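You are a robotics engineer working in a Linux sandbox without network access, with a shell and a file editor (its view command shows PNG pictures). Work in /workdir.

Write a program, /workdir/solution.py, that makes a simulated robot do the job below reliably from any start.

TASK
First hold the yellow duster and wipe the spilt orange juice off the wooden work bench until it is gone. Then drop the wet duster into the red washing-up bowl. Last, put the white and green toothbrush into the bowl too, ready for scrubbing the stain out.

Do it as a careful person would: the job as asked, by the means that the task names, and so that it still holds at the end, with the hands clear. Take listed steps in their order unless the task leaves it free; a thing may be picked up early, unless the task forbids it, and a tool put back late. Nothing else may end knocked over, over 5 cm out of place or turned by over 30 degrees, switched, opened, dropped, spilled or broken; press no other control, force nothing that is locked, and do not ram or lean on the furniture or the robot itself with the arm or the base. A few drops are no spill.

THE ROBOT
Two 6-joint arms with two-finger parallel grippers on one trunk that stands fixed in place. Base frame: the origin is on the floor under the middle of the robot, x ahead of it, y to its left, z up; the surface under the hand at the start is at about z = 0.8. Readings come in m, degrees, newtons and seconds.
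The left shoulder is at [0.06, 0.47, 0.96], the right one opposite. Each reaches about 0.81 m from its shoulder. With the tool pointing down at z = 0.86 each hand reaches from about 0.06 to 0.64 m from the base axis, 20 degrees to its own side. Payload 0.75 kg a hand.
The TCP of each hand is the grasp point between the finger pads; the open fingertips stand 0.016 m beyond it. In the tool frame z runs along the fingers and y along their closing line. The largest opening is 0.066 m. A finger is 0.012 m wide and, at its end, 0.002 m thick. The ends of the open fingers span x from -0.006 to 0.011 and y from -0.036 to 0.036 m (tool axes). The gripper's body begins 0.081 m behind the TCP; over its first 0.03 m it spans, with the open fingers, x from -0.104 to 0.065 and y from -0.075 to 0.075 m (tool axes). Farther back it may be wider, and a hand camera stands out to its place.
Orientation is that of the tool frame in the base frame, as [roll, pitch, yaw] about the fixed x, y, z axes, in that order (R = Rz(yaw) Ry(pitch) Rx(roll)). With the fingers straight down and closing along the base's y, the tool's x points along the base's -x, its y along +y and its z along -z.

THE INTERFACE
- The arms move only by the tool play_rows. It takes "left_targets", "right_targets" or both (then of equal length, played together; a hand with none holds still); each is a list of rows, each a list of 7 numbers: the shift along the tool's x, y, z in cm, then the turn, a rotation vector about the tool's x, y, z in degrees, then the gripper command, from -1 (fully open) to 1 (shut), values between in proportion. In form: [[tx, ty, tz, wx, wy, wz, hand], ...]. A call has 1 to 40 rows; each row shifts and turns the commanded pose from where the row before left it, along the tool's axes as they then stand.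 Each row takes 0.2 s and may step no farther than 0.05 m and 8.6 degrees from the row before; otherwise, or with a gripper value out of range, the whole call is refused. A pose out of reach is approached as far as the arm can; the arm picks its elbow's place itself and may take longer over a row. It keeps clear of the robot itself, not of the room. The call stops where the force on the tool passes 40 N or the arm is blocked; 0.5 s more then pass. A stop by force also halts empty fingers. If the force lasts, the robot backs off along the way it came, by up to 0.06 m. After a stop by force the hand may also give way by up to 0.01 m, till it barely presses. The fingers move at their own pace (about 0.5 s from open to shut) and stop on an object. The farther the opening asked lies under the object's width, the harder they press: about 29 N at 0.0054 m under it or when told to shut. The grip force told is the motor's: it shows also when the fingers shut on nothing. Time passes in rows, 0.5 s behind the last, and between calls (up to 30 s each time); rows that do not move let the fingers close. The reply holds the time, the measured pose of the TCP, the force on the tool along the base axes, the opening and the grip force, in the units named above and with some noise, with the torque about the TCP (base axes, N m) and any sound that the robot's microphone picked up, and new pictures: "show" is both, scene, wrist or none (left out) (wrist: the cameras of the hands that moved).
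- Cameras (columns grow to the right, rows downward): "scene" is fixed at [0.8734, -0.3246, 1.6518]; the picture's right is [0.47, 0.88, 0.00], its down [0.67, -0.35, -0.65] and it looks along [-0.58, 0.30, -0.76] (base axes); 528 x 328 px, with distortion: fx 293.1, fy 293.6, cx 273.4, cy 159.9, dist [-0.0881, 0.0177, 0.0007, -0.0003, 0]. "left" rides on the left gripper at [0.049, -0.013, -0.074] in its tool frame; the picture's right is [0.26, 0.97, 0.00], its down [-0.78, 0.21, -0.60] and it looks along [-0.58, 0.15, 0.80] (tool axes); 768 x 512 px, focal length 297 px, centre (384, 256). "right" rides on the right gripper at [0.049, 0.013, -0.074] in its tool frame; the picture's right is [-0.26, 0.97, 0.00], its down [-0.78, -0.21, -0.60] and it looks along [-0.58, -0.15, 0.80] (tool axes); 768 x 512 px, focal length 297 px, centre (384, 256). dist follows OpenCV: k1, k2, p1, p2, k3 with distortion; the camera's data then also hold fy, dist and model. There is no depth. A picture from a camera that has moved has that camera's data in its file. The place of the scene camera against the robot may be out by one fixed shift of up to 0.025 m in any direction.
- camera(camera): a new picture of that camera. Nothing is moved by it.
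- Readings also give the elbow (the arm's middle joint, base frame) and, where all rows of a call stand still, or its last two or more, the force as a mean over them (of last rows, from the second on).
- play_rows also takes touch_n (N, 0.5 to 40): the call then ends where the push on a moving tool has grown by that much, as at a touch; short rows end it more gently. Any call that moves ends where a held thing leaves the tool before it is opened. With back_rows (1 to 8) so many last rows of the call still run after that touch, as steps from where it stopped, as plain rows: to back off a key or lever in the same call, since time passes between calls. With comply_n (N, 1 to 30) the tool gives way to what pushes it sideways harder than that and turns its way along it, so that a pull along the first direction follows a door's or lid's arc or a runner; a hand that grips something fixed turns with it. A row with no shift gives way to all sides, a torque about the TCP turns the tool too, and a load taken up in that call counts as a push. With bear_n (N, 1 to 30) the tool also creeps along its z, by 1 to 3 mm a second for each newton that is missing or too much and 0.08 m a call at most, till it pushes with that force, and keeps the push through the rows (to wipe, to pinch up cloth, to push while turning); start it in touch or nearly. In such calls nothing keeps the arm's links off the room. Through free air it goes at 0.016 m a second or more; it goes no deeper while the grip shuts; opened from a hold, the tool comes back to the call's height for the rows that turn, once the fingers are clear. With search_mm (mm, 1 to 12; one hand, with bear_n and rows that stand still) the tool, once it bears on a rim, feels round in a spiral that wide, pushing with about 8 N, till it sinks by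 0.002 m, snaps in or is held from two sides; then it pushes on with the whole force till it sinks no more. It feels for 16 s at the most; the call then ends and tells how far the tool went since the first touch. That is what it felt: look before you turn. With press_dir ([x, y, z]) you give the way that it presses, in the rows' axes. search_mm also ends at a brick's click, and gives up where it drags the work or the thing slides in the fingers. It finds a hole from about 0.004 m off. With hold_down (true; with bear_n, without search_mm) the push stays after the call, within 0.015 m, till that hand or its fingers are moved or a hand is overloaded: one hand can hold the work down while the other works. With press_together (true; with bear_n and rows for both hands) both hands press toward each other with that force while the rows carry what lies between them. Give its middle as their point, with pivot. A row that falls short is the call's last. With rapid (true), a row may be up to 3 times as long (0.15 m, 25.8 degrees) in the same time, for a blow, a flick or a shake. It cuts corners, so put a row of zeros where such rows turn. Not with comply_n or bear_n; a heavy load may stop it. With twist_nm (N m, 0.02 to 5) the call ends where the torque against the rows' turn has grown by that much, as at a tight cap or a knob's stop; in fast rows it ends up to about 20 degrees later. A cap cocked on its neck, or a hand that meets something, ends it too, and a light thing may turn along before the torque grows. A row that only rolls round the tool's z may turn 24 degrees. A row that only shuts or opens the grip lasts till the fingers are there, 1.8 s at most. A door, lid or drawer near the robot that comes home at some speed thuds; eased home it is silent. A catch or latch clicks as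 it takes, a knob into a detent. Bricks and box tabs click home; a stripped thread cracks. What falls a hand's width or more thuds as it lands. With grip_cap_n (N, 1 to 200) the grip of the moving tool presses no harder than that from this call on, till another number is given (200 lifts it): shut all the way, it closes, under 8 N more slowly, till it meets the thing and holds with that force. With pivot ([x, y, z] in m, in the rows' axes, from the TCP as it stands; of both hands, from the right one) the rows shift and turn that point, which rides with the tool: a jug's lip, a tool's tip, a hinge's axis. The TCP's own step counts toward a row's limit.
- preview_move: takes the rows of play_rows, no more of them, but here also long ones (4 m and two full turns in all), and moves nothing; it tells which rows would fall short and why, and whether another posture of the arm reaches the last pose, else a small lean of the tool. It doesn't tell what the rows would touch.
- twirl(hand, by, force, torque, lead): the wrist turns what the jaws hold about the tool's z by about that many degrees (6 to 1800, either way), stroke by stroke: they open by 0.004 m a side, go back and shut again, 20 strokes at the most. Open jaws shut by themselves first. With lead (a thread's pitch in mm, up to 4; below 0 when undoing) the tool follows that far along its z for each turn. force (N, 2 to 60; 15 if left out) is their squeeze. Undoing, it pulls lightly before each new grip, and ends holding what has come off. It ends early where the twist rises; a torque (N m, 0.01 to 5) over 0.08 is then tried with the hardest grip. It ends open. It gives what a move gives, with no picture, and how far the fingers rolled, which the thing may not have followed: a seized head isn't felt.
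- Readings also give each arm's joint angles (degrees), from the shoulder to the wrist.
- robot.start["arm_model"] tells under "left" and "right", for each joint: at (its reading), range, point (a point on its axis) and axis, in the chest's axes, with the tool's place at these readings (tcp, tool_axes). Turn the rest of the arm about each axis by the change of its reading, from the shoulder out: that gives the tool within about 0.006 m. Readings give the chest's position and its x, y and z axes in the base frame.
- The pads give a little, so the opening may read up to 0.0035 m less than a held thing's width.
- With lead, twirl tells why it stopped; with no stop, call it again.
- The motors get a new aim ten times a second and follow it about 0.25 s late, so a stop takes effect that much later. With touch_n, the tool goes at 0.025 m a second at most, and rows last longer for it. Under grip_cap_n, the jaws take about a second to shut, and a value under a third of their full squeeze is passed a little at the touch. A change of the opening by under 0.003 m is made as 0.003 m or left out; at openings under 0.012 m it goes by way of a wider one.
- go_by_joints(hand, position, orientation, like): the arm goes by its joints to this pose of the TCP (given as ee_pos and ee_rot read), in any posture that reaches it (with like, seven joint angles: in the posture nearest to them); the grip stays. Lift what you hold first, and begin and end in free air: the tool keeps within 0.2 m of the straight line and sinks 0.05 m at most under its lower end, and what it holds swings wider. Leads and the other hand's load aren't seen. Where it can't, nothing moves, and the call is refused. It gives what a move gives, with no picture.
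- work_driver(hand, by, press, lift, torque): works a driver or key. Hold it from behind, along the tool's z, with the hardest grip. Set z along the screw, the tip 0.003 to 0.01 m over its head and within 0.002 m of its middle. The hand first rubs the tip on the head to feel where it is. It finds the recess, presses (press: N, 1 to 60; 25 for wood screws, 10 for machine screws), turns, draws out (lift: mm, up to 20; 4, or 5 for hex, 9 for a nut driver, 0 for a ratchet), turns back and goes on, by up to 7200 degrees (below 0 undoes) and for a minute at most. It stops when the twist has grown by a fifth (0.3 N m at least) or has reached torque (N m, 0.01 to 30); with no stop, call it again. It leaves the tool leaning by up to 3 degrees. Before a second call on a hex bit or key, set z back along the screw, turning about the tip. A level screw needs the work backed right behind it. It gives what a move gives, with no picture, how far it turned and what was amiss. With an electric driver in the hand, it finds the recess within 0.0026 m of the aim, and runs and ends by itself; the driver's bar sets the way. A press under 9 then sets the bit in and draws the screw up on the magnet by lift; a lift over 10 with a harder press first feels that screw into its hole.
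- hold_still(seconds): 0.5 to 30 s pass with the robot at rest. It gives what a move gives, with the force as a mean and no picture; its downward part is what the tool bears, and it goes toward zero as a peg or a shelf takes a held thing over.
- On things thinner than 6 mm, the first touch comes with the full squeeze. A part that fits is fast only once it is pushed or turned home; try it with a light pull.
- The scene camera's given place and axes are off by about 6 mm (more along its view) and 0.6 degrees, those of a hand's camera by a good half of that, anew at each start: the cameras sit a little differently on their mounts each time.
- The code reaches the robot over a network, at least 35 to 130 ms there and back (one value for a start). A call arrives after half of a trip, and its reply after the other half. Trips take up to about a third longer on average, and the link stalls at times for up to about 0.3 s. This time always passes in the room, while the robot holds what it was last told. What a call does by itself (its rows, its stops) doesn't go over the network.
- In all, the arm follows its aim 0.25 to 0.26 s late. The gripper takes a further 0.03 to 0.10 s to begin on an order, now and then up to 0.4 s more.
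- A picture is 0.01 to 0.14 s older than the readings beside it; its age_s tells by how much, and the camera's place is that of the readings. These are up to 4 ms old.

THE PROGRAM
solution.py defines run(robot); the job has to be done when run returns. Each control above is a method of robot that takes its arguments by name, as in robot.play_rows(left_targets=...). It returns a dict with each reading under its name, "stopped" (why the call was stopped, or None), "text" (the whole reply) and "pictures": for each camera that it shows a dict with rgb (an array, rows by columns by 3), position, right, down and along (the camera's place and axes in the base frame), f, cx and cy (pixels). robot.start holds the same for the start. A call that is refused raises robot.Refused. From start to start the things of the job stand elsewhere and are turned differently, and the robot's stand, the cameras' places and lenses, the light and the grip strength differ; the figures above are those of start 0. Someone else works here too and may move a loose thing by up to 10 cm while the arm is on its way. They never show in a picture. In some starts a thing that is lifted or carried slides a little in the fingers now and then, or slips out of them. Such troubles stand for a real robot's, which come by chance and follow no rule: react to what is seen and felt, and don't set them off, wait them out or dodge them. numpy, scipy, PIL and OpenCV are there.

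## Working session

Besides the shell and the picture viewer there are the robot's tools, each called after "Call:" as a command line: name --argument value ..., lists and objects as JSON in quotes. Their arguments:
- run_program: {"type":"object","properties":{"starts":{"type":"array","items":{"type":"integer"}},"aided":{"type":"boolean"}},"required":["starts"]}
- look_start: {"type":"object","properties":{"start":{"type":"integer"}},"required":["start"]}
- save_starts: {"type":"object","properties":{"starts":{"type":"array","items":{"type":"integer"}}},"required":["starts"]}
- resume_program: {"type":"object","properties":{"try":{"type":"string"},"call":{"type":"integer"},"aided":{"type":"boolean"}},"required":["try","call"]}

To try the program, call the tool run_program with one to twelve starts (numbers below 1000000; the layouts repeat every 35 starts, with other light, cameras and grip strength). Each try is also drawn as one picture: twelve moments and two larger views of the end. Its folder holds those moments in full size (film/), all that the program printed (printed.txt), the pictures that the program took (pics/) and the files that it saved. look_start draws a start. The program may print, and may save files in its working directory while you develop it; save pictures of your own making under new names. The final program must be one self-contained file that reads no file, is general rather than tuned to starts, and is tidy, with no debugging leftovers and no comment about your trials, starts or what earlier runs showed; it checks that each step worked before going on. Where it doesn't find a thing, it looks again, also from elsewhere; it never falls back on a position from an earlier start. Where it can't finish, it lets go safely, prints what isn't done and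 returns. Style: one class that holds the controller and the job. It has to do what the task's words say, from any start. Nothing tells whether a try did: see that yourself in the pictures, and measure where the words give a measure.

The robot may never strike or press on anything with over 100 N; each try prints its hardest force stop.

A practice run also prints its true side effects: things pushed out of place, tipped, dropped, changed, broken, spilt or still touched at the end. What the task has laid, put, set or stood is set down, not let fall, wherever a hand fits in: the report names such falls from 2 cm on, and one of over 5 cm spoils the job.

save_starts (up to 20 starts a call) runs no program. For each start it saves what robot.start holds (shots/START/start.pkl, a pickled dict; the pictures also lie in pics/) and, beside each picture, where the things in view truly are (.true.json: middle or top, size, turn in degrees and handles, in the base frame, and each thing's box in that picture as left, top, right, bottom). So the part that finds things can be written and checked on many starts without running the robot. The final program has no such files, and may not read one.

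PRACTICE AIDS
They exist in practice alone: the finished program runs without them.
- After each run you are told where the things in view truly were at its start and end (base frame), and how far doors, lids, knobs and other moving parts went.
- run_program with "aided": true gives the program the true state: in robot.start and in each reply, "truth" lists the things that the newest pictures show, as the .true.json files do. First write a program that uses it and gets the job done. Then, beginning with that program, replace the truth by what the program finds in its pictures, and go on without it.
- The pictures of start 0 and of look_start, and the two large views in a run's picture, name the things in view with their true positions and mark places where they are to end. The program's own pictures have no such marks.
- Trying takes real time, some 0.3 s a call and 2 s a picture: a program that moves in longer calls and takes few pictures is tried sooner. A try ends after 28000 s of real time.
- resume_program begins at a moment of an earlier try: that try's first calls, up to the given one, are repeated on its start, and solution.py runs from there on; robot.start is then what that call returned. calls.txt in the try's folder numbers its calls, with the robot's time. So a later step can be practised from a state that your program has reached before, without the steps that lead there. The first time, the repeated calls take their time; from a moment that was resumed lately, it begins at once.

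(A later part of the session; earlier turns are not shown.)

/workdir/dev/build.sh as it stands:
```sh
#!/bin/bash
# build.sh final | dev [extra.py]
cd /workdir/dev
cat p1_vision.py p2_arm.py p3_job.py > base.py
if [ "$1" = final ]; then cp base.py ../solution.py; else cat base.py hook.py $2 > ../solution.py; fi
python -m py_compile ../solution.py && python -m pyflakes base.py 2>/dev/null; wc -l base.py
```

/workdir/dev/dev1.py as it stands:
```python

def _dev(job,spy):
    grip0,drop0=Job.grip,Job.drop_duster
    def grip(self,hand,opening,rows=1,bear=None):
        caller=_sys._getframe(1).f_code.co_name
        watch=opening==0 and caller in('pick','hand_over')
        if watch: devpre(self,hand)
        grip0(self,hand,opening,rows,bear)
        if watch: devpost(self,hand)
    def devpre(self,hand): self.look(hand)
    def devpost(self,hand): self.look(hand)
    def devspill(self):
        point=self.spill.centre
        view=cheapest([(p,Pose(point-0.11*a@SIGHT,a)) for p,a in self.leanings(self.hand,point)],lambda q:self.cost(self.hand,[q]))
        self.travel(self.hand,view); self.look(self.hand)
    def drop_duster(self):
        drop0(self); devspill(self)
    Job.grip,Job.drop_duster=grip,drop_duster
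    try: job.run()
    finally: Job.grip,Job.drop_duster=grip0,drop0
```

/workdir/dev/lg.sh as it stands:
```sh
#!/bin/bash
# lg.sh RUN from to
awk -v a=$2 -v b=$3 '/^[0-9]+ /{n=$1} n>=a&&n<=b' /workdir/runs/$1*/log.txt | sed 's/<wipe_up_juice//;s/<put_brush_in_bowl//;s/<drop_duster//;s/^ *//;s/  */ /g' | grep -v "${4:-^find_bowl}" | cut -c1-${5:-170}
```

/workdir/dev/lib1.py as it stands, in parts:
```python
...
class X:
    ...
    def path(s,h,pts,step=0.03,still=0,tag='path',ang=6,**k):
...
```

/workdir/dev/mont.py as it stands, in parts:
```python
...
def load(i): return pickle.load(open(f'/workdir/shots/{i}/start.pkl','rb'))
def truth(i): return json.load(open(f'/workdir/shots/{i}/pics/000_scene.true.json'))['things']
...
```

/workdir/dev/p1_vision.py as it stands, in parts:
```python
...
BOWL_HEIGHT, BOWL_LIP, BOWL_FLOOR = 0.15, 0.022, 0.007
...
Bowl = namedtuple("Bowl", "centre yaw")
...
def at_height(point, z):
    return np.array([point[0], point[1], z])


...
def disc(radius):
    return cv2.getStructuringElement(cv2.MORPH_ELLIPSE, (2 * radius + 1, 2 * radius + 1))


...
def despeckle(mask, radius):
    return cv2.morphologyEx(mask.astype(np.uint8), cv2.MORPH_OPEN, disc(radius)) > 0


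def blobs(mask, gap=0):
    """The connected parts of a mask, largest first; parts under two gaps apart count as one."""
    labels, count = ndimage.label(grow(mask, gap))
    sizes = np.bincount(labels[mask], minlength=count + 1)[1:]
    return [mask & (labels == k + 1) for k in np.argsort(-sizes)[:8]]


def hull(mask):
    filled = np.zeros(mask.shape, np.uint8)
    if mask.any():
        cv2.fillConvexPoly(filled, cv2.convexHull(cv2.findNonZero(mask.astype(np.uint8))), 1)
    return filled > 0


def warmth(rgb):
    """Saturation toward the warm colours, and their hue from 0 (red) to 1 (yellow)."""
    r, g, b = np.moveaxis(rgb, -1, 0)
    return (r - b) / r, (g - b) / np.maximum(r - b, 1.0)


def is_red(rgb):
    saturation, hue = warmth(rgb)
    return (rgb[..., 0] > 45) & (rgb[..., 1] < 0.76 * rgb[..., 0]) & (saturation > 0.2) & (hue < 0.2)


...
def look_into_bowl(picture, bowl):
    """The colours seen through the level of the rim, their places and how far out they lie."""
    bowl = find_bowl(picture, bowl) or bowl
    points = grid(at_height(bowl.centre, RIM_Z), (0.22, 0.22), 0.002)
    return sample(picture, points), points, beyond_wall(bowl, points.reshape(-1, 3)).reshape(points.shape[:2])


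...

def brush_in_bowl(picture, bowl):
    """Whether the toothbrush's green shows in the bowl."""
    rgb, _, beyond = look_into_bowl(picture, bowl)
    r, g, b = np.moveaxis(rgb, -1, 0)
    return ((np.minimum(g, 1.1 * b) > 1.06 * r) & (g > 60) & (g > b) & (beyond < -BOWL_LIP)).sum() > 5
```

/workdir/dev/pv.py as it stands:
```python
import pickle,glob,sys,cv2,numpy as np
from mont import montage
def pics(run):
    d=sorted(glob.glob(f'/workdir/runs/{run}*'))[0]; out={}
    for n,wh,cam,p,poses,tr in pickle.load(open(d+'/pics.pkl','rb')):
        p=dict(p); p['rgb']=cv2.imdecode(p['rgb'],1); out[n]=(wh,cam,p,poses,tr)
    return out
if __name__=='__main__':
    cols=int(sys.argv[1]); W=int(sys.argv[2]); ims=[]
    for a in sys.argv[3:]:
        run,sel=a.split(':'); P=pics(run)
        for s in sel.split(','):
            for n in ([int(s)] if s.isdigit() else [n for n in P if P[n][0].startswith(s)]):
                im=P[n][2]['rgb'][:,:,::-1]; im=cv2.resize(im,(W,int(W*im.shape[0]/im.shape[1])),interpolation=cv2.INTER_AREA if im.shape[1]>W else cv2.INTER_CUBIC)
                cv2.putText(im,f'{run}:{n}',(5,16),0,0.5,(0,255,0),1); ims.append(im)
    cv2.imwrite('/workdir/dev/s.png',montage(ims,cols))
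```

View /workdir/dev/s.png

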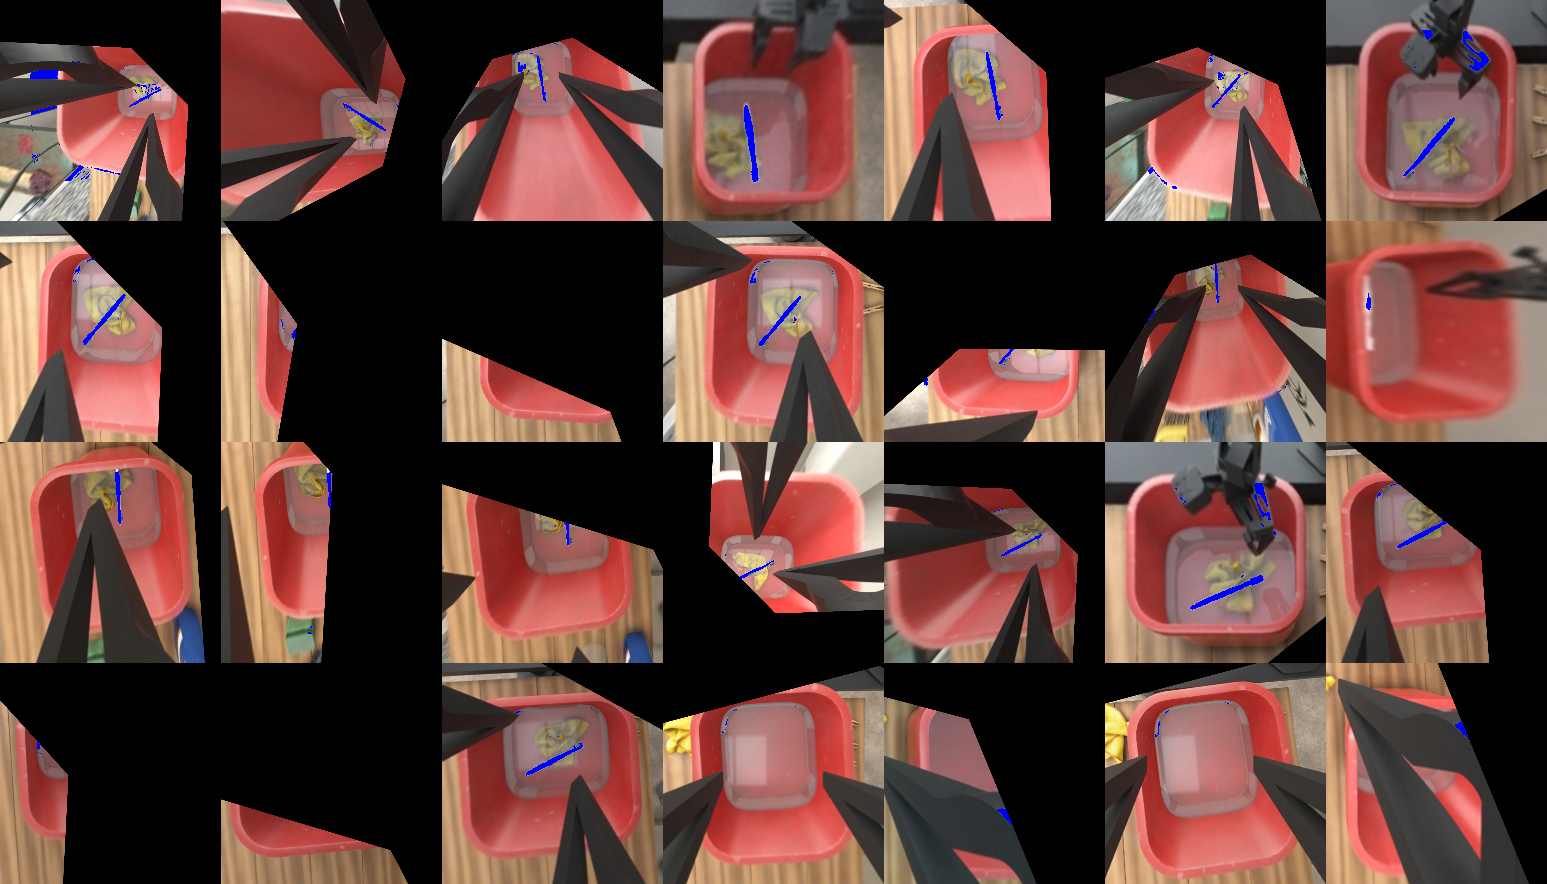

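```bash
cd /workdir/dev; python - <<'E'
s=open('p1_vision.py').read()
a=s.index("def brush_in_bowl(")
s=s[:a]+'''def brush_in_bowl(picture, bowl):
    """Whether a long, thin, white or green bar shows in the bowl."""
    rgb, points, beyond = look_into_bowl(picture, bowl)
    r, g, b = np.moveaxis(rgb, -1, 0)
    ridge = cv2.morphologyEx(np.log(b + 10), cv2.MORPH_TOPHAT, disc(5))
    bar = (np.minimum(g, 1.15 * b) > 0.85 * r) & (b > 80) & (ridge > 0.25) & (beyond < -BOWL_LIP)
    spreads = [np.linalg.eigvalsh(np.cov(points[part][:, :2].T)) for part in blobs(bar, gap=1) if part.sum() > 40]
    return any(across < 0.005 ** 2 and along > 0.017 ** 2 for across, along in spreads)
'''
open('p1_vision.py','w').write(s)
E
./build.sh dev dev1.py; cat > t3.py <<'E'
import pv,base as B,numpy as np,cv2,mont
for run in ['006_start9','007_start19','007_start6','007_start26','007_start22','007_start25','007_start13']:
    P=pv.pics(run); tb=None; o=[]; D=None
    for n,(wh,cam,p,poses,tr) in P.items():
        if 'washing up bowl' in tr: tb=tr['washing up bowl']
        if 'is_in_bowl' in wh or wh.startswith('sees_cloth_in_fingers<release'):
            o.append(f"{n}{'B' if 'brush_is' in wh else ''}:{int(B.brush_in_bowl(p,B.Bowl(B.at_height(tb[0],0.8),tb[1])))}")
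    print(run,*o)
for s in range(40):
    d=mont.load(s); t=[t for t in mont.truth(s) if t['name']=='washing up bowl'][0]
    for c,p in d['pictures'].items():
        if B.brush_in_bowl(p,B.Bowl(B.at_height(t['centre'],0.8),t['yaw'])): print('false',s,c)
E
python t3.py; nproc; (for r in "0 1 2 3 4 5 6 7 8" "9 10 11 12 13 14 15 16 17" "18 19 20 21 22 23 24 25 26" "27 28 29 30 31 32 33 34"; do OMP_NUM_THREADS=1 python mock.py $r > "m_${r%% *}.txt" & done; wait); cat m_0.txt m_9.txt m_18.txt m_27.txt | grep -E "^[0-9]+ t" | cut -c1-220
```

```text
1122 base.py
006_start9 56:0 58:0 88B:0
007_start19 58:0 60:0 62:0 64:0 102B:1
007_start6 57:0 59:0 123B:1 124B:1 126B:1
007_start26 57:0 59:0 109B:1 110B:1 112B:1 114B:0 116B:0 118B:1 120B:0
007_start22 56:0 58:0 60:0 62:0 64:0 100B:1 101B:0 103B:1 105B:1 107B:0
007_start25 56:0 65:0 77:0 108B:1
007_start13 56:0 58:0 94B:1 95B:1 97B:1 99B:0 101B:0 103B:1
false 32 scene
2
0 t128 c70 p23 cpu5 (np.float64(0.03), 'lay') (43, 'park') (26, 'wipe') hh0.028 drop0.000@1.01 (0.03, 15, 0, 0) H[0.13 0.03 0.2 ] []
1 t129 c71 p23 cpu4 (np.float64(0.03), 'lay') (45, 'wipe') (20, 'wipe') hh0.029 drop0.020@1.01 (0.03, 25, 5, 0) H[0.14 0.   0.22] []
2 t127 c71 p23 cpu6 (np.float64(0.026), 'lay') (43, 'release_over_bowl') (23, 'release_over_bowl') hh0.029 drop0.010@1.01 (0.03, 30, -5, -8) H[0.16 0.   0.2 ] []
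3 t123 c70 p23 cpu6 (np.float64(0.023), 'put_brush_in_bowl') (33, 'wipe') (12, 'wipe') hh0.029 drop0.060@1.03 (0.03, 35, 5, 0) H[0.05 0.   0.22] []
4 t124 c71 p23 cpu5 (np.float64(0.026), 'lay') (41, 'park') (26, 'pinch') hh0.029 drop0.000@1.01 (0.03, 30, 0, 0) H[0.12 0.03 0.2 ] []
5 t124 c70 p23 cpu5 (np.float64(0.02), 'lay') (30, 'park') (24, 'wipe') hh0.029 drop0.040@1.01 (0.03, 25, 0, 0) H[0.05 0.   0.2 ] []
6 t149 c89 p28 cpu6 (np.float64(0.029), 'lay') (34, 'draw_nearer') (15, 'wipe') hh0.028 drop0.040@1.01 (0.04, 30, -20, -10) DRAG (0.03, 15, 0, 0) H[0.08 0.   0.22] []
7 t125 c71 p23 cpu5 (np.float64(0.026), 'lay') (40, 'view') (23, 'release_over_bowl') hh0.028 drop0.010@1.01 (0.03, 15, 0, 0) H[0.16 0.   0.2 ] []
8 t129 c70 p23 cpu2 (np.float64(0.03), 'lay') (34, 'view') (23, 'wipe') hh0.028 drop0.020@1.01 (0.03, 35, -5, -8) H[0.12 0.   0.2 ] []
9 t119 c71 p23 cpu6 (np.float64(0.026), 'lay') (33, 'wipe') (12, 'wipe') hh0.029 drop0.040@1.01 (0.03, 30, 0, 0) H[0.05 0.   0.2 ] []
10 t128 c71 p23 cpu6 (np.float64(0.026), 'lay') (43, 'park') (24, 'wipe') hh0.029 drop0.020@1.01 (0.03, 30, 0, 0) H[0.08 0.03 0.2 ] []
11 t145 c88 p28 cpu6 (np.float64(0.026), 'lay') (31, 'draw_nearer') (24, 'wipe') hh0.029 drop0.020@1.01 (0.04, 25, 20, 10) DRAG (0.03, 20, 0, 0) H[0.08 0.03 0.2 ] []
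12 t125 c71 p23 cpu6 (np.float64(0.026), 'lay') (34, 'park') (26, 'pinch') hh0.029 drop0.000@1.01 (0.03, 25, -5, -8) H[0.12 0.03 0.2 ] []
13 t126 c70 p23 cpu5 (np.float64(0.035), 'lay') (20, 'view') (20, 'wipe') hh0.028 drop0.040@1.01 (0.04, 30, 5, 0) H[ 0.15 -0.    0.2 ] []
14 t128 c71 p23 cpu5 (np.float64(0.03), 'lay') (43, 'park') (26, 'wipe') hh0.028 drop0.000@1.01 (0.03, 15, 0, 0) H[0.11 0.03 0.2 ] []
15 t123 c74 p23 cpu4 (np.float64(0.031), 'lay') (21, 'view') (23, 'release_over_bowl') hh0.028 drop0.040@1.03 (0.03, 35, -10, -8) H[0.16 0.   0.2 ] []
16 t126 c70 p23 cpu5 (np.float64(0.026), 'lay') (40, 'view') (23, 'release_over_bowl') hh0.029 drop0.010@1.01 (0.03, 30, 0, 0) H[0.16 0.   0.2 ] []
17 t126 c70 p23 cpu3 (np.float64(0.026), 'lay') (44, 'park') (26, 'pinch') hh0.029 drop0.000@1.01 (0.03, 25, 0, 0) H[0.12 0.03 0.2 ] []
18 t128 c71 p23 cpu4 (np.float64(0.03), 'lay') (44, 'view') (23, 'wipe') hh0.029 drop0.020@1.01 (0.03, 25, 0, 0) H[0.16 0.03 0.2 ] []
19 t123 c71 p23 cpu4 (np.float64(0.035), 'lay') (30, 'view') (21, 'wipe') hh0.028 drop0.040@1.01 (0.04, 35, -5, -8) H[ 0.15 -0.    0.2 ] []
20 t126 c71 p23 cpu5 (np.float64(0.022), 'put_brush_in_bowl') (50, 'hand_over') (27, 'pick') hh0.028 drop0.000@1.01 (0.03, 15, 0, 0) H[0.08 0.05 0.22] []
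21 t124 c70 p23 cpu5 (np.float64(0.026), 'lay') (40, 'view') (23, 'release_over_bowl') hh0.028 drop0.010@1.01 (0.03, 15, 0, 0) H[0.16 0.   0.2 ] []
22 t126 c70 p23 cpu5 (np.float64(0.021), 'lay') (39, 'release_over_bowl') (21, 'release_over_bowl') hh0.029 drop0.050@1.03 (0.03, 35, -5, 0) H[0.05 0.   0.18] []
23 t124 c71 p23 cpu5 (np.float64(0.026), 'lay') (43, 'release_over_bowl') (23, 'release_over_bowl') hh0.028 drop0.010@1.01 (0.03, 15, 0, 0) H[0.16 0.   0.2 ] []
24 t126 c71 p23 cpu5 (np.float64(0.023), 'put_brush_in_bowl') (41, 'wipe') (19, 'wipe') hh0.028 drop0.020@1.01 (0.03, 15, 0, 0) H[0.05 0.03 0.22] []
25 t113 c62 p23 cpu4 (np.float64(0.033), 'lay') (45, 'pick') (28, 'pinch') hh9.000 drop0.000@1.01 (0.0, 10, 5, 0) []
26 t125 c71 p23 cpu4 (np.float64(0.03), 'lay') (49, 'release_over_bowl') (23, 'wipe') hh0.029 drop0.020@1.01 (0.03, 20, 0, 0) H[0.16 0.03 0.2 ] []
27 t124 c70 p23 cpu6 (np.float64(0.026), 'lay') (41, 'view') (23, 'release_over_bowl') hh0.028 drop0.010@1.01 (0.03, 15, 0, 0) H[0.16 0.   0.2 ] []
28 t129 c74 p23 cpu5 (np.float64(0.029), 'lay') (30, 'pick') (24, 'release_over_bowl') hh0.028 drop0.020@1.01 (0.03, 30, -10, -8) H[0.12 0.   0.2 ] []
29 t125 c71 p23 cpu5 (np.float64(0.023), 'put_brush_in_bowl') (29, 'park') (25, 'wipe') hh0.028 drop0.000@1.01 (0.03, 15, 0, 0) H[0.16 0.05 0.2 ] []
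30 t125 c71 p23 cpu5 (np.float64(0.026), 'lay') (43, 'release_over_bowl') (23, 'release_over_bowl') hh0.029 drop0.010@1.01 (0.03, 30, -5, 0) H[0.16 0.   0.2 ] []
31 t126 c71 p23 cpu6 (np.float64(0.026), 'lay') (49, 'pick') (23, 'pinch') hh0.029 drop0.000@1.01 (0.03, 30, -5, -8) H[0.08 0.05 0.22] []
32 t133 c74 p23 cpu5 (np.float64(0.023), 'put_brush_in_bowl') (43, 'wipe') (23, 'release_over_bowl') hh0.029 drop0.010@1.01 (0.03, 25, -10, -8) H[0.08 0.03 0.2 ] []
33 t125 c71 p23 cpu6 (np.float64(0.026), 'lay') (30, 'view') (23, 'release_over_bowl') hh0.029 drop0.010@1.01 (0.03, 30, -5, -8) H[0.16 0.   0.2 ] []
34 t126 c70 p23 cpu5 (np.float64(0.035), 'lay') (31, 'view') (23, 'release_over_bowl') hh0.029 drop0.010@1.01 (0.04, 30, 5, 0) H[ 0.15 -0.    0.2 ] []
```

```bash
cd /workdir/dev; grep -B12 -E "^(13|15) t" m_9.txt | cut -c1-200 | head -60
```

```text
pick ['play', 'touch_down', 'pick', 'take_brush', 'put_brush_in_bowl'] [ 0.67  -0.2    0.807] [ 30.  73.  32. -25.  53.  91.] [ 0.67  -0.2    0.807]
pick ['play', 'touch_down', 'pick', 'take_brush', 'put_brush_in_bowl'] [ 0.67  -0.2    0.807] [ 30.  73.  32. -25.  53.  91.] [ 0.67  -0.2    0.807]
pick ['play', 'touch_down', 'pick', 'take_brush', 'put_brush_in_bowl'] [ 0.67  -0.2    0.807] [ 30.  73.  32. -25.  53.  91.] [ 0.67  -0.2    0.807]
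pick ['play', '<genexpr>', 'glide', 'nudge', 'touch_down'] [ 0.67  -0.2    0.807] [ 30.  73.  32. -25.  53.  91.] [ 0.67 -0.2   0.81]
pick ['play', 'grip', 'pick', 'take_brush', 'put_brush_in_bowl'] [ 0.67  -0.2    0.807] [ 30.  73.  32. -25.  53.  91.] [ 0.67  -0.2    0.807]
pick ['play', 'grip', 'pick', 'take_brush', 'put_brush_in_bowl'] [ 0.67  -0.2    0.807] [ 30.  73.  32. -25.  53.  91.] [ 0.67  -0.2    0.807]
draw_nearer ['play', '<genexpr>', 'glide', 'nudge', 'draw_nearer'] [ 0.67  -0.2    0.832] [ 30.  71.  31. -24.  55.  90.] [ 0.67  -0.2    0.807]
11 t145 c88 p28 cpu6 (np.float64(0.026), 'lay') (31, 'draw_nearer') (24, 'wipe') hh0.029 drop0.020@1.01 (0.04, 25, 20, 10) DRAG (0.03, 20, 0, 0) H[0.08 0.03 0.2 ] []
12 t125 c71 p23 cpu6 (np.float64(0.026), 'lay') (34, 'park') (26, 'pinch') hh0.029 drop0.000@1.01 (0.03, 25, -5, -8) H[0.12 0.03 0.2 ] []
view ['play', 'travel', 'view', 'confirm', 'locate'] [ 0.315 -0.062  1.118] [ 58.  43.  20.   0. 115.  55.] [ 0.284 -0.062  1.135]
view ['play', 'travel', 'view', 'confirm', 'locate'] [ 0.346 -0.065  1.1  ] [ 55.  43.  24.   0. 110.  49.] [ 0.284 -0.062  1.135]
view ['play', 'travel', 'view', 'confirm', 'locate'] [ 0.377 -0.072  1.082] [ 51.  43.  28.   0. 104.  43.] [ 0.284 -0.062  1.135]
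13 t126 c70 p23 cpu5 (np.float64(0.035), 'lay') (20, 'view') (20, 'wipe') hh0.028 drop0.040@1.01 (0.04, 30, 5, 0) H[ 0.15 -0.    0.2 ] []
14 t128 c71 p23 cpu5 (np.float64(0.03), 'lay') (43, 'park') (26, 'wipe') hh0.028 drop0.000@1.01 (0.03, 15, 0, 0) H[0.11 0.03 0.2 ] []
view ['play', 'travel', 'view', 'confirm', 'locate'] [ 0.31  -0.06   1.119] [ 59.  42.  21.  -0. 115.  55.] [ 0.284 -0.063  1.136]
view ['play', 'travel', 'view', 'confirm', 'locate'] [ 0.336 -0.061  1.101] [ 56.  42.  25.  -0. 109.  49.] [ 0.284 -0.063  1.136]
view ['play', 'travel', 'view', 'confirm', 'locate'] [ 0.361 -0.063  1.083] [ 53.  42.  30.  -0. 103.  43.] [ 0.284 -0.063  1.136]
15 t123 c74 p23 cpu4 (np.float64(0.031), 'lay') (21, 'view') (23, 'release_over_bowl') hh0.028 drop0.040@1.03 (0.03, 35, -10, -8) H[0.16 0.   0.2 ] []
```

Call:
run_program --starts '[55,59,50,38,40,52]' --aided true

```text
start 55: the program ran to its end; ended at 147 s after 103 calls; force stops 0; side effects: none; picture: runs/008_start55/film.png
truly, at the start (base frame, m): yellow duster middle [0.291, -0.193, 0.814], its own corners [[0.394, -0.161, 0.802], [0.368, -0.23, 0.81], [0.176, -0.259, 0.788], [0.276, -0.097, 0.801]], 32% lying open; washing up bowl middle [0.462, 0.06, 0.875], turned 2.0 degrees; old toothbrush middle [0.467, -0.333, 0.808], turned 9.0 degrees; clothes peg middle [0.27, 0.31, 0.805], turned -111.0 degrees; clothes peg middle [0.34, 0.306, 0.805], turned -103.0 degrees; clothes peg middle [0.41, 0.302, 0.805], turned -75.0 degrees
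truly, at the end (base frame, m): yellow duster middle [0.443, 0.096, 0.825], its own corners [[0.502, 0.066, 0.805], [0.461, 0.037, 0.825], [0.374, -0.001, 0.817], [0.388, 0.176, 0.807]], 24% lying open; washing up bowl middle [0.462, 0.06, 0.875], turned 2.0 degrees; old toothbrush middle [0.456, 0.072, 0.851], turned 180.0 degrees
truly, parts that move: left bench drawer slides from 0 (shut) to 320 (open) mm: 0 at the start, 0 to 0 on the way, 0 at the end; middle bench drawer slides from 0 (shut) to 320 (open) mm: 0 at the start, 0 to 0 on the way, 0 at the end
[52 t77.4] Done: wipe up the juice
[61 t91.0] Done: drop the duster into the bowl
[100 t141.9] Done: put the toothbrush into the bowl

start 59: the program ran to its end; ended at 149 s after 103 calls; force stops 0; side effects: none; picture: runs/008_start59/film.png
truly, at the start (base frame, m): yellow duster middle [0.341, -0.143, 0.814], its own corners [[0.444, -0.111, 0.802], [0.418, -0.18, 0.81], [0.226, -0.209, 0.788], [0.326, -0.047, 0.801]], 32% lying open; washing up bowl middle [0.495, 0.133, 0.875], turned 0.0 degrees; old toothbrush middle [0.525, -0.279, 0.808], turned -5.0 degrees; clothes peg middle [0.32, 0.36, 0.805], turned -111.0 degrees; clothes peg middle [0.39, 0.356, 0.805], turned -103.0 degrees
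truly, at the end (base frame, m): yellow duster middle [0.478, 0.162, 0.827], its own corners [[0.527, 0.17, 0.815], [0.507, 0.124, 0.815], [0.39, 0.088, 0.807], [0.453, 0.253, 0.812]], 22% lying open; washing up bowl middle [0.495, 0.133, 0.875], turned 0.0 degrees; old toothbrush middle [0.484, 0.112, 0.851], turned 175.0 degrees
truly, parts that move: left bench drawer slides from 0 (shut) to 320 (open) mm: 0 at the start, 0 to 0 on the way, 0 at the end
[54 t78.4] Done: wipe up the juice
[63 t92.0] Done: drop the duster into the bowl
[100 t143.5] Done: put the toothbrush into the bowl

start 50: the program ran to its end; ended at 144 s after 102 calls; force stops 0; side effects: none; picture: runs/008_start50/film.png
truly, at the start (base frame, m): yellow duster middle [0.291, -0.043, 0.814], its own corners [[0.394, -0.011, 0.802], [0.368, -0.08, 0.81], [0.176, -0.109, 0.788], [0.276, 0.053, 0.801]], 32% lying open; washing up bowl middle [0.436, 0.222, 0.875], turned -5.0 degrees; old toothbrush middle [0.606, -0.082, 0.808], turned 96.0 degrees; clothes peg middle [0.27, 0.46, 0.805], turned -111.0 degrees
truly, at the end (base frame, m): yellow duster middle [0.403, 0.196, 0.823], its own corners [[0.441, 0.254, 0.805], [0.398, 0.171, 0.812], [0.362, 0.109, 0.808], [0.312, 0.191, 0.805]], 21% lying open; washing up bowl middle [0.436, 0.222, 0.875], turned -5.0 degrees; old toothbrush middle [0.418, 0.18, 0.852], turned 132.0 degrees
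truly, parts that move: left bench drawer slides from 0 (shut) to 320 (open) mm: 0 at the start, 0 to 0 on the way, 0 at the end; middle bench drawer slides from 0 (shut) to 320 (open) mm: 0 at the start, 0 to 0 on the way, 0 at the end
[54 t77.3] Done: wipe up the juice
[63 t90.7] Done: drop the duster into the bowl
[99 t140.5] Done: put the toothbrush into the bowl

start 38: the program ran to its end; ended at 292 s after 248 calls; force stops 0; side effects: none; picture: runs/008_start38/film.png
truly, at the start (base frame, m): yellow duster middle [0.391, -0.093, 0.814], its own corners [[0.494, -0.061, 0.802], [0.468, -0.13, 0.81], [0.276, -0.159, 0.788], [0.376, 0.003, 0.801]], 32% lying open; washing up bowl middle [0.548, 0.175, 0.875], turned -179.0 degrees; old toothbrush middle [0.699, -0.198, 0.808], turned -1.0 degrees; clothes peg middle [0.37, 0.41, 0.805], turned -111.0 degrees
truly, at the end (base frame, m): yellow duster middle [0.538, 0.13, 0.825], its own corners [[0.619, 0.196, 0.819], [0.58, 0.104, 0.805], [0.505, 0.099, 0.805], [0.481, 0.208, 0.813]], 26% lying open; washing up bowl middle [0.548, 0.175, 0.875], turned -179.0 degrees; old toothbrush middle [0.699, -0.198, 0.808], turned -1.0 degrees; clothes peg middle [0.37, 0.41, 0.805], turned -111.0 degrees
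truly, parts that move: left bench drawer slides from 0 (shut) to 320 (open) mm: 0 at the start, 0 to 0 on the way, 0 at the end; middle bench drawer slides from 0 (shut) to 320 (open) mm: 0 at the start, 0 to 0 on the way, 0 at the end
[54 t74.8] Done: wipe up the juice
[87 t112.8] Setback: the duster is nowhere to be seen
[118 t147.3] Setback: the duster is nowhere to be seen
[149 t182.1] Setback: the duster is nowhere to be seen
[180 t217.4] Setback: the duster is nowhere to be seen
[211 t252.1] Setback: the duster is nowhere to be seen
[242 t286.8] Setback: the duster is nowhere to be seen
[248 t291.9] NOT done: drop the duster into the bowl
[248 t291.9] NOT done: put the toothbrush into the bowl

start 40: the program ran to its end; ended at 170 s after 120 calls; force stops 0; side effects: none; picture: runs/008_start40/film.png
truly, at the start (base frame, m): yellow duster middle [0.341, -0.143, 0.814], its own corners [[0.444, -0.111, 0.802], [0.418, -0.18, 0.81], [0.226, -0.209, 0.788], [0.326, -0.047, 0.801]], 32% lying open; washing up bowl middle [0.572, 0.108, 0.875], turned -179.0 degrees; old toothbrush middle [0.665, -0.256, 0.808], turned -2.0 degrees; clothes peg middle [0.32, 0.36, 0.805], turned -111.0 degrees; clothes peg middle [0.39, 0.356, 0.805], turned -103.0 degrees
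truly, at the end (base frame, m): yellow duster middle [0.571, 0.092, 0.825], its own corners [[0.615, 0.018, 0.84], [0.554, 0.111, 0.805], [0.514, 0.073, 0.805], [0.558, 0.194, 0.809]], 25% lying open; washing up bowl middle [0.572, 0.108, 0.875], turned -179.0 degrees; old toothbrush middle [0.578, 0.109, 0.851], turned 178.0 degrees; clothes peg middle [0.32, 0.36, 0.805], turned -111.0 degrees
truly, parts that move: left bench drawer slides from 0 (shut) to 320 (open) mm: 0 at the start, 0 to 0 on the way, 0 at the end; middle bench drawer slides from 0 (shut) to 320 (open) mm: 0 at the start, 0 to 0 on the way, 0 at the end
[52 t81.0] Done: wipe up the juice
[61 t94.4] Done: drop the duster into the bowl
[74 t104.7] Setback: the toothbrush is no longer where it was seen
[117 t165.2] Done: put the toothbrush into the bowl

start 52: the program ran to its end; ended at 170 s after 115 calls; force stops 0; side effects: none; picture: runs/008_start52/film.png
truly, at the start (base frame, m): yellow duster middle [0.291, -0.143, 0.814], its own corners [[0.394, -0.111, 0.802], [0.368, -0.18, 0.81], [0.176, -0.209, 0.788], [0.276, -0.047, 0.801]], 32% lying open; washing up bowl middle [0.42, 0.12, 0.875], turned -90.0 degrees; old toothbrush middle [0.637, -0.265, 0.808], turned -29.0 degrees; clothes peg middle [0.27, 0.36, 0.805], turned -111.0 degrees
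truly, at the end (base frame, m): yellow duster middle [0.425, 0.146, 0.823], its own corners [[0.495, 0.177, 0.805], [0.425, 0.136, 0.805], [0.381, 0.089, 0.805], [0.353, 0.187, 0.805]], 20% lying open; washing up bowl middle [0.42, 0.12, 0.875], turned -90.0 degrees; old toothbrush middle [0.447, 0.108, 0.851], turned 111.0 degrees
truly, parts that move: left bench drawer slides from 0 (shut) to 320 (open) mm: 0 at the start, 0 to 0 on the way, 0 at the end; middle bench drawer slides from 0 (shut) to 320 (open) mm: 0 at the start, 0 to 0 on the way, 0 at the end
[52 t82.5] Done: wipe up the juice
[61 t98.3] Done: drop the duster into the bowl
[69 t105.5] Setback: the toothbrush is no longer where it was seen
[112 t165.3] Done: put the toothbrush into the bowl
```

```bash
cd /workdir/dev; ./lg.sh 008_start38 55 76 cheapest 150; echo; ./lg.sh 008_start40 64 76 "cheapest" 150; echo; ./lg.sh 008_start52 64 72 cheapest 150; python pv.py 4 400 008_start38:62,63,65,67,69,71,73,75 008_start40:view,retrace | head
```

```text
55 refit_bowl<release_over_bowl scene
find_bowl -> Bowl([0.556 0.179],-0)
56 travel<release_over_bowl R23 t80.3 [511,121,1011] F[-15,-22,-1] w5.6 q[53,47,51,0,13,0]
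57 grip<grip<release_over_bowl R3 t81.5 [511,122,1011] F[-16,-20,-1] w5.6 q[53,47,51,0,13,0]
58 refit_bowl<check_bowl<release_over_bowl scene duster=[0.532,0.122,0.986],None
find_bowl -> Bowl([0.556 0.179],0)
59 grip<grip<release_over_bowl R4 t83.2 [511,122,1012] F[-13,-16,0] w65.9 q[53,47,50,0,13,0]
60 travel<view<bowl_views R7 t85.2 [426,14,1019] F[15,19,3] w65.9 q[53,28,65,0,52,0]
61 view<bowl_views<duster_is_in_bowl right duster=[0.538,0.13,0.825],None
find_bowl -> None
duster_in_bowl -> (False,(0, 3))
find_duster -> None
62 overviews<duster_is_in_bowl scene
find_bowl -> Bowl([0.557 0.179],0)
duster_in_bowl -> (False,(0, 3))
find_duster -> None
63 travel<overviews<duster_is_in_bowl R8 t87.6 [418,-238,1101] F[15,10,8] w65.9 q[33,4,79,1,83,0]
64 overviews<duster_is_in_bowl right
find_bowl -> None
duster_in_bowl -> (False,(0, 3))
find_duster -> None
65 travel<overviews<duster_is_in_bowl R4 t89.1 [519,-279,1105] F[-17,-7,-9] w65.9 q[22,8,76,1,67,-1]
66 overviews<duster_is_in_bowl right
find_bowl -> None
duster_in_bowl -> (False,(0, 3))
find_duster -> None
67 travel<overviews<duster_is_in_bowl R8 t91.5 [377,-58,1109] F[2,2,4] w65.9 q[52,9,76,0,60,0]
68 overviews<duster_is_in_bowl right
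find_bowl -> None
duster_in_bowl -> (False,(0, 3))
find_duster -> None
69 travel<overviews<duster_is_in_bowl R7 t93.6 [304,-242,1104] F[10,11,6] w65.9 q[43,-4,87,0,98,0]
70 overviews<duster_is_in_bowl right
find_bowl -> None
duster_in_bowl -> (False,(0, 3))
find_duster -> None
71 travel<overviews<duster_is_in_bowl R7 t95.7 [149,-67,1107] F[-3,-16,-10] w65.9 q[78,1,81,0,83,0]
72 overviews<duster_is_in_bowl right
find_bowl -> None
duster_in_bowl -> (False,(0, 3))
find_duster -> None
73 travel<park<overviews R14 t99.2 [303,-470,1096] F[11,1,8] w65.9 q[-1,-28,110,1,88,-1]
74 overviews<duster_is_in_bowl scene
find_bowl -> Bowl([0.556 0.179],0)
duster_in_bowl -> (False,(0, 3))
find_duster -> None
75 overviews<locate<take_duster scene
find_duster -> None
76 travel<overviews<locate R8 t101.5 [410,-248,1108] F[-12,-9,-9] w65.9 q[32,1,80,1,84,0]

64 travel<view<confirm R3 t97.2 [583,-283,930] F[-20,-7,-3] w65.8 q[20,34,65,0,69,0]
65 view<confirm<locate right
find_brush -> Brush([ 0.669 -0.256 0.806],2)
66 travel<pick<take_brush R6 t99.3 [601,-258,892] F[3,1,6] w65.8 q[24,35,75,-12,48,29]
67 retrace<pick<take_brush right
trace_brush -> (Brush([ 0.674 -0.251 0.806],1),0.203)
share -> 1
68 glide<pick<take_brush R2 t100.4 [615,-251,842] F[-17,-7,2] w43.7 q[24,42,72,-13,45,30]
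69 retrace<pick<take_brush right toothbrush=[0.725,-0.259,0.808],-2.0
trace_brush -> (Brush([ 0.708 -0.248 0.806],2),0.157)
share -> 0
70 glide<settle<pick R1 t101.2 [623,-249,849] F[-19,-9,1] w43.7 q[24,42,69,-13,45,30]
71 glide<nudge<pick R3 t102.4 [637,-251,825] F[-19,-8,3] w43.7 q[24,47,65,-13,45,30]
72 touch_down<pick<take_brush R5b t104.0 [640,-250,821] F[-6,-1,9] w44.0 q[24,48,65,-13,44,30]
73 glide<nudge<touch_down R1 t104.7 [640,-250,821] F[-6,-1,12] w44.0 q[24,48,65,-13,43,30]
74 retrace<pick<take_brush right toothbrush=[0.745,-0.26,0.808],-2.0
trace_brush -> (Brush([ 0.718 -0.248 0.806],1),0.138)
share -> 0
#### Setback: the toothbrush is no longer where it was seen
75 grip<grip<regroup L1 t105.6 [298,470,1109] F[1,1,0] w66.0 q[-1,-29,108,1,90,-1]
76 travel<park<regroup L2 t106.5 [298,470,1109] F[1,1,0] w66.0 q[-1,-29,108,1,90,-1]

64 travel<view<confirm R4 t101.3 [559,-296,911] F[-4,-1,-8] w65.8 q[19,31,74,1,65,0]
65 view<confirm<locate right
find_brush -> Brush([ 0.649 -0.275 0.806],148)
66 travel<pick<take_brush R11 t104.4 [588,-253,890] F[-21,-12,-1] w65.8 q[27,38,67,-16,61,66]
67 retrace<pick<take_brush right
trace_brush -> (Brush([ 0.656 -0.282 0.806],-32),0.217)
share -> 0
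68 glide<pick<take_brush R2 t105.5 [601,-258,844] F[-21,-9,2] w43.8 q[26,44,67,-16,56,66]
69 retrace<pick<take_brush right toothbrush=[0.685,-0.234,0.808],-27.0
trace_brush -> (Brush([ 0.691 -0.335 0.806],-37),0.101)
share -> 0
#### Setback: the toothbrush is no longer where it was seen
70 grip<grip<regroup L1 t106.3 [299,471,1109] F[1,0,-1] w66.1 q[-1,-28,108,1,91,-1]
71 travel<park<regroup L2 t107.3 [299,471,1109] F[2,-1,0] w66.1 q[-1,-28,108,1,91,-1]
72 grip<grip<regroup R1 t108.6 [602,-257,844] F[2,1,1] w65.8 q[26,44,67,-16,56,66]Traceback (most recent call last):
  File "/workdir/dev/pv.py", line 14, in <module>
    im=P[n][2]['rgb'][:,:,::-1]; im=cv2.resize(im,(W,int(W*im.shape[0]/im.shape[1])),interpolation=cv2.INTER_AREA if im.shape[1]>W else cv2.INTER_CUBIC)
       ~^^^
KeyError: 63
```

View /workdir/dev/s.png

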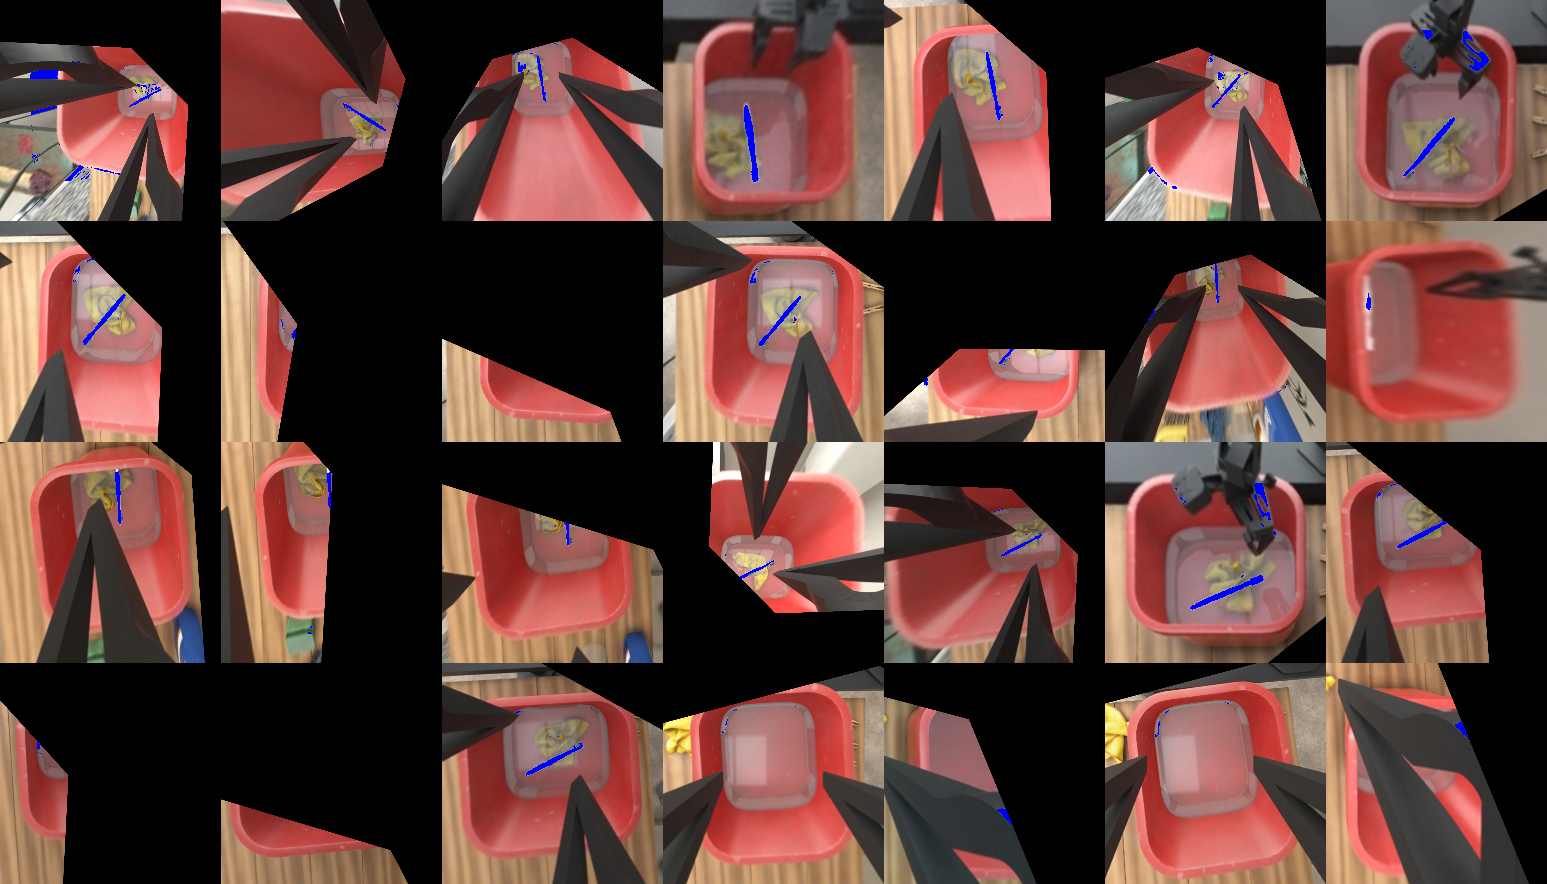

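```bash
cd /workdir/dev; python pv.py 3 512 008_start38:61,62,64,68,72,74 008_start40:bowl_v,view\<bowl 008_start52:view\<bowl 008_start50:view\<bowl
```

```text
(no output)
```

View /workdir/dev/s.png

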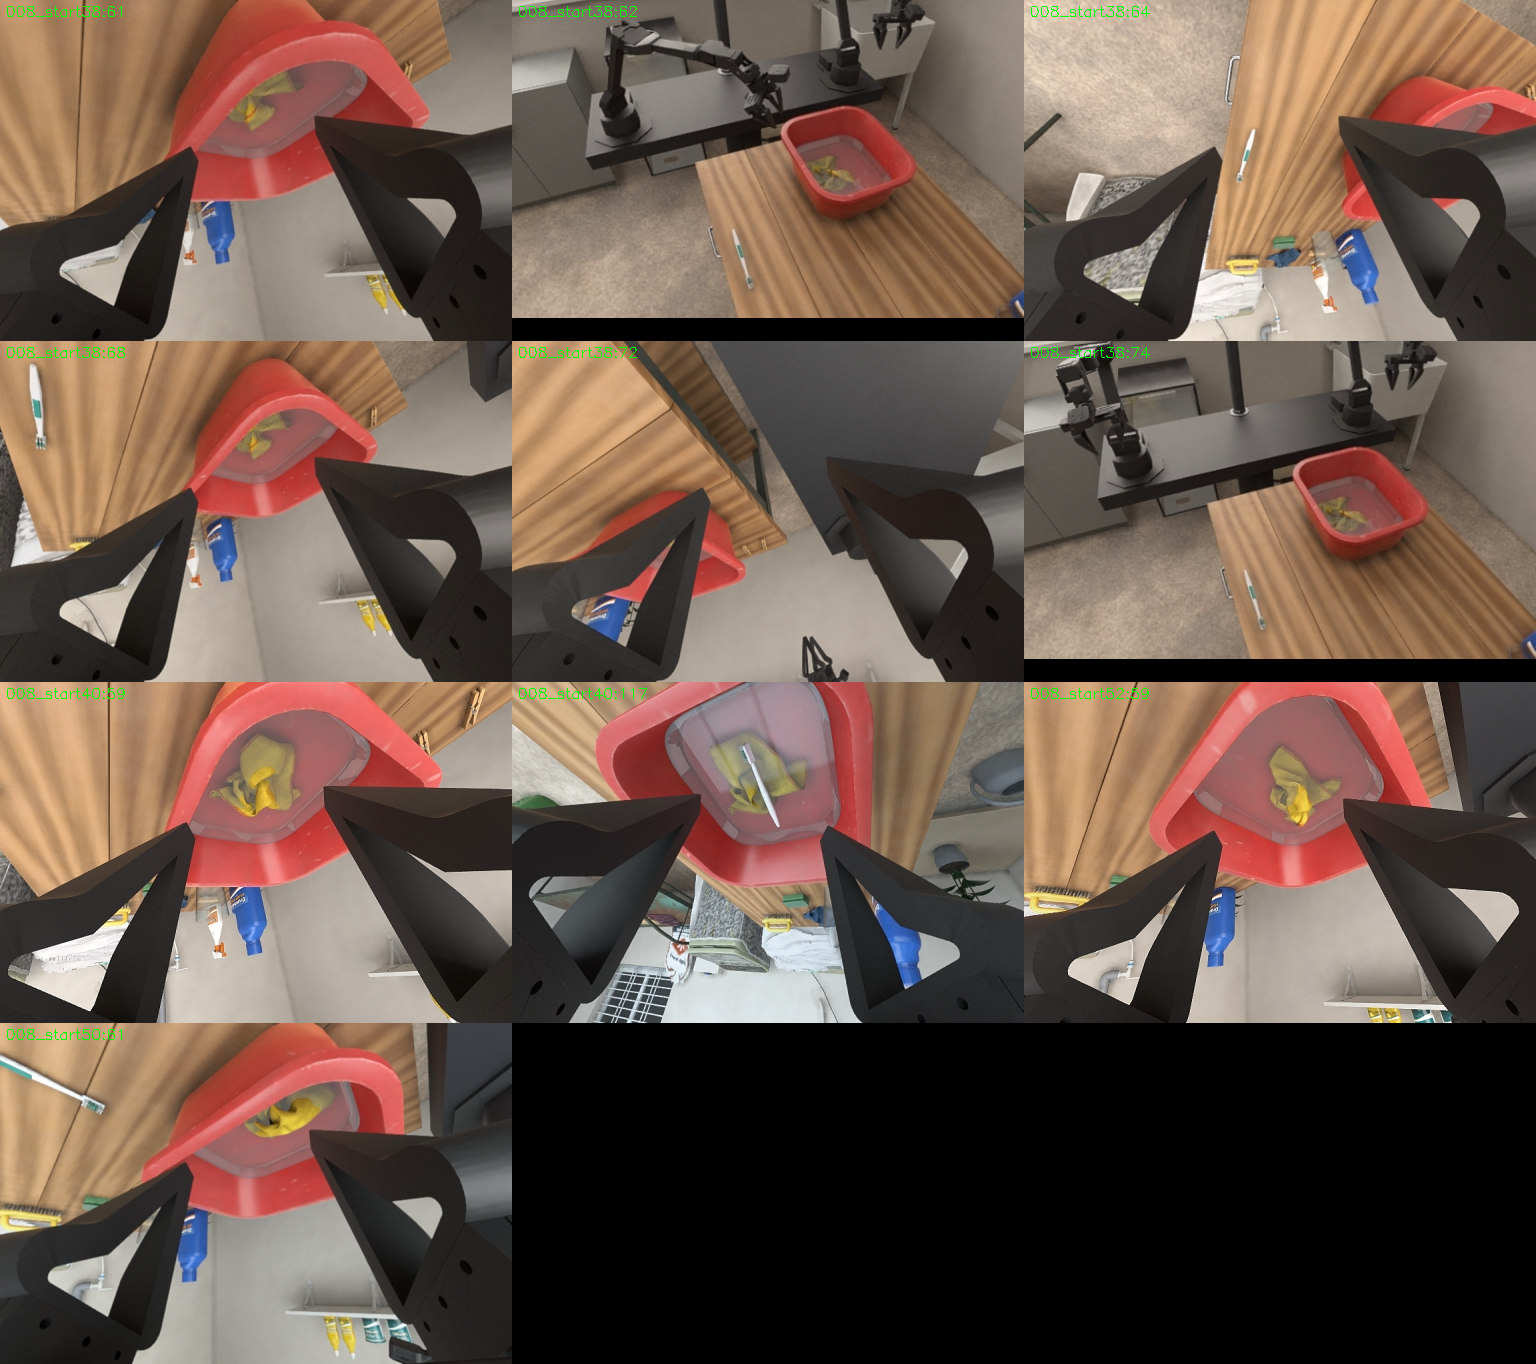

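```bash
cd /workdir/dev; cat > t4.py <<'E'
import pv,base as B,numpy as np,cv2,mont,glob,os
def f(p,bowl):
    rgb,points,beyond=B.look_into_bowl(p,bowl)
    sat,hue=B.warmth(rgb)
    inside=B.hull(B.despeckle(B.is_red(rgb),2))&(beyond<-B.BOWL_LIP)
    return [int((B.despeckle((sat>0.22)&(hue>h)&(hue<1.3)&(rgb[...,0]>50),2)&inside).sum()) for h in (0.7,0.55,0.45)]
for d in sorted(glob.glob('../runs/00[678]*')):
    run=os.path.basename(d); P=pv.pics(run); tb=None; o=[]; k=0
    for n,(wh,cam,p,poses,tr) in P.items():
        if 'washing up bowl' in tr: tb=tr['washing up bowl']
        if 'duster_is_in_bowl' in wh and k<5:
            k+=1; o.append(f"{n}{cam[0]}:{f(p,B.Bowl(B.at_height(tb[0],0.8),tb[1]))}")
    print(run,*o)
for s in range(40):
    d=mont.load(s); t=[t for t in mont.truth(s) if t['name']=='washing up bowl'][0]
    for c,p in d['pictures'].items():
        r=f(p,B.Bowl(B.at_height(t['centre'],0.8),t['yaw']))
        if max(r)>10: print('false',s,c,r)
E
python t4.py; python pv.py 3 512 008_start55:devspill 008_start59:devspill 008_start50:devspill 008_start40:devspill 008_start52:devspill 008_start55:juice 008_start59:juice 008_start50:juice 008_start38:juice
```

```text
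006_start9 58s:[319, 1798, 2100]
007_start13 58s:[1067, 1753, 2130]
007_start19 60s:[0, 0, 0] 62r:[0, 0, 352] 64r:[206, 456, 484]
007_start22 58s:[0, 17, 61] 60r:[0, 0, 1281] 62r:[0, 0, 0] 64r:[378, 958, 1048]
007_start25 77s:[854, 2130, 2480]
007_start26 59s:[920, 2109, 2380]
007_start6 59s:[1269, 1989, 2177]
008_start38 61r:[0, 312, 352] 62s:[90, 1695, 2047] 64r:[0, 0, 17] 66r:[0, 0, 0] 68r:[60, 569, 677]
008_start40 59r:[548, 1034, 1127]
008_start50 61r:[210, 233, 242]
008_start52 59r:[483, 937, 1011]
008_start55 59r:[780, 1188, 1258]
008_start59 61r:[573, 716, 773]
false 12 left [0, 42, 98]
false 27 left [0, 0, 197]
false 34 right [0, 0, 49]
false 38 left [0, 0, 21]
```

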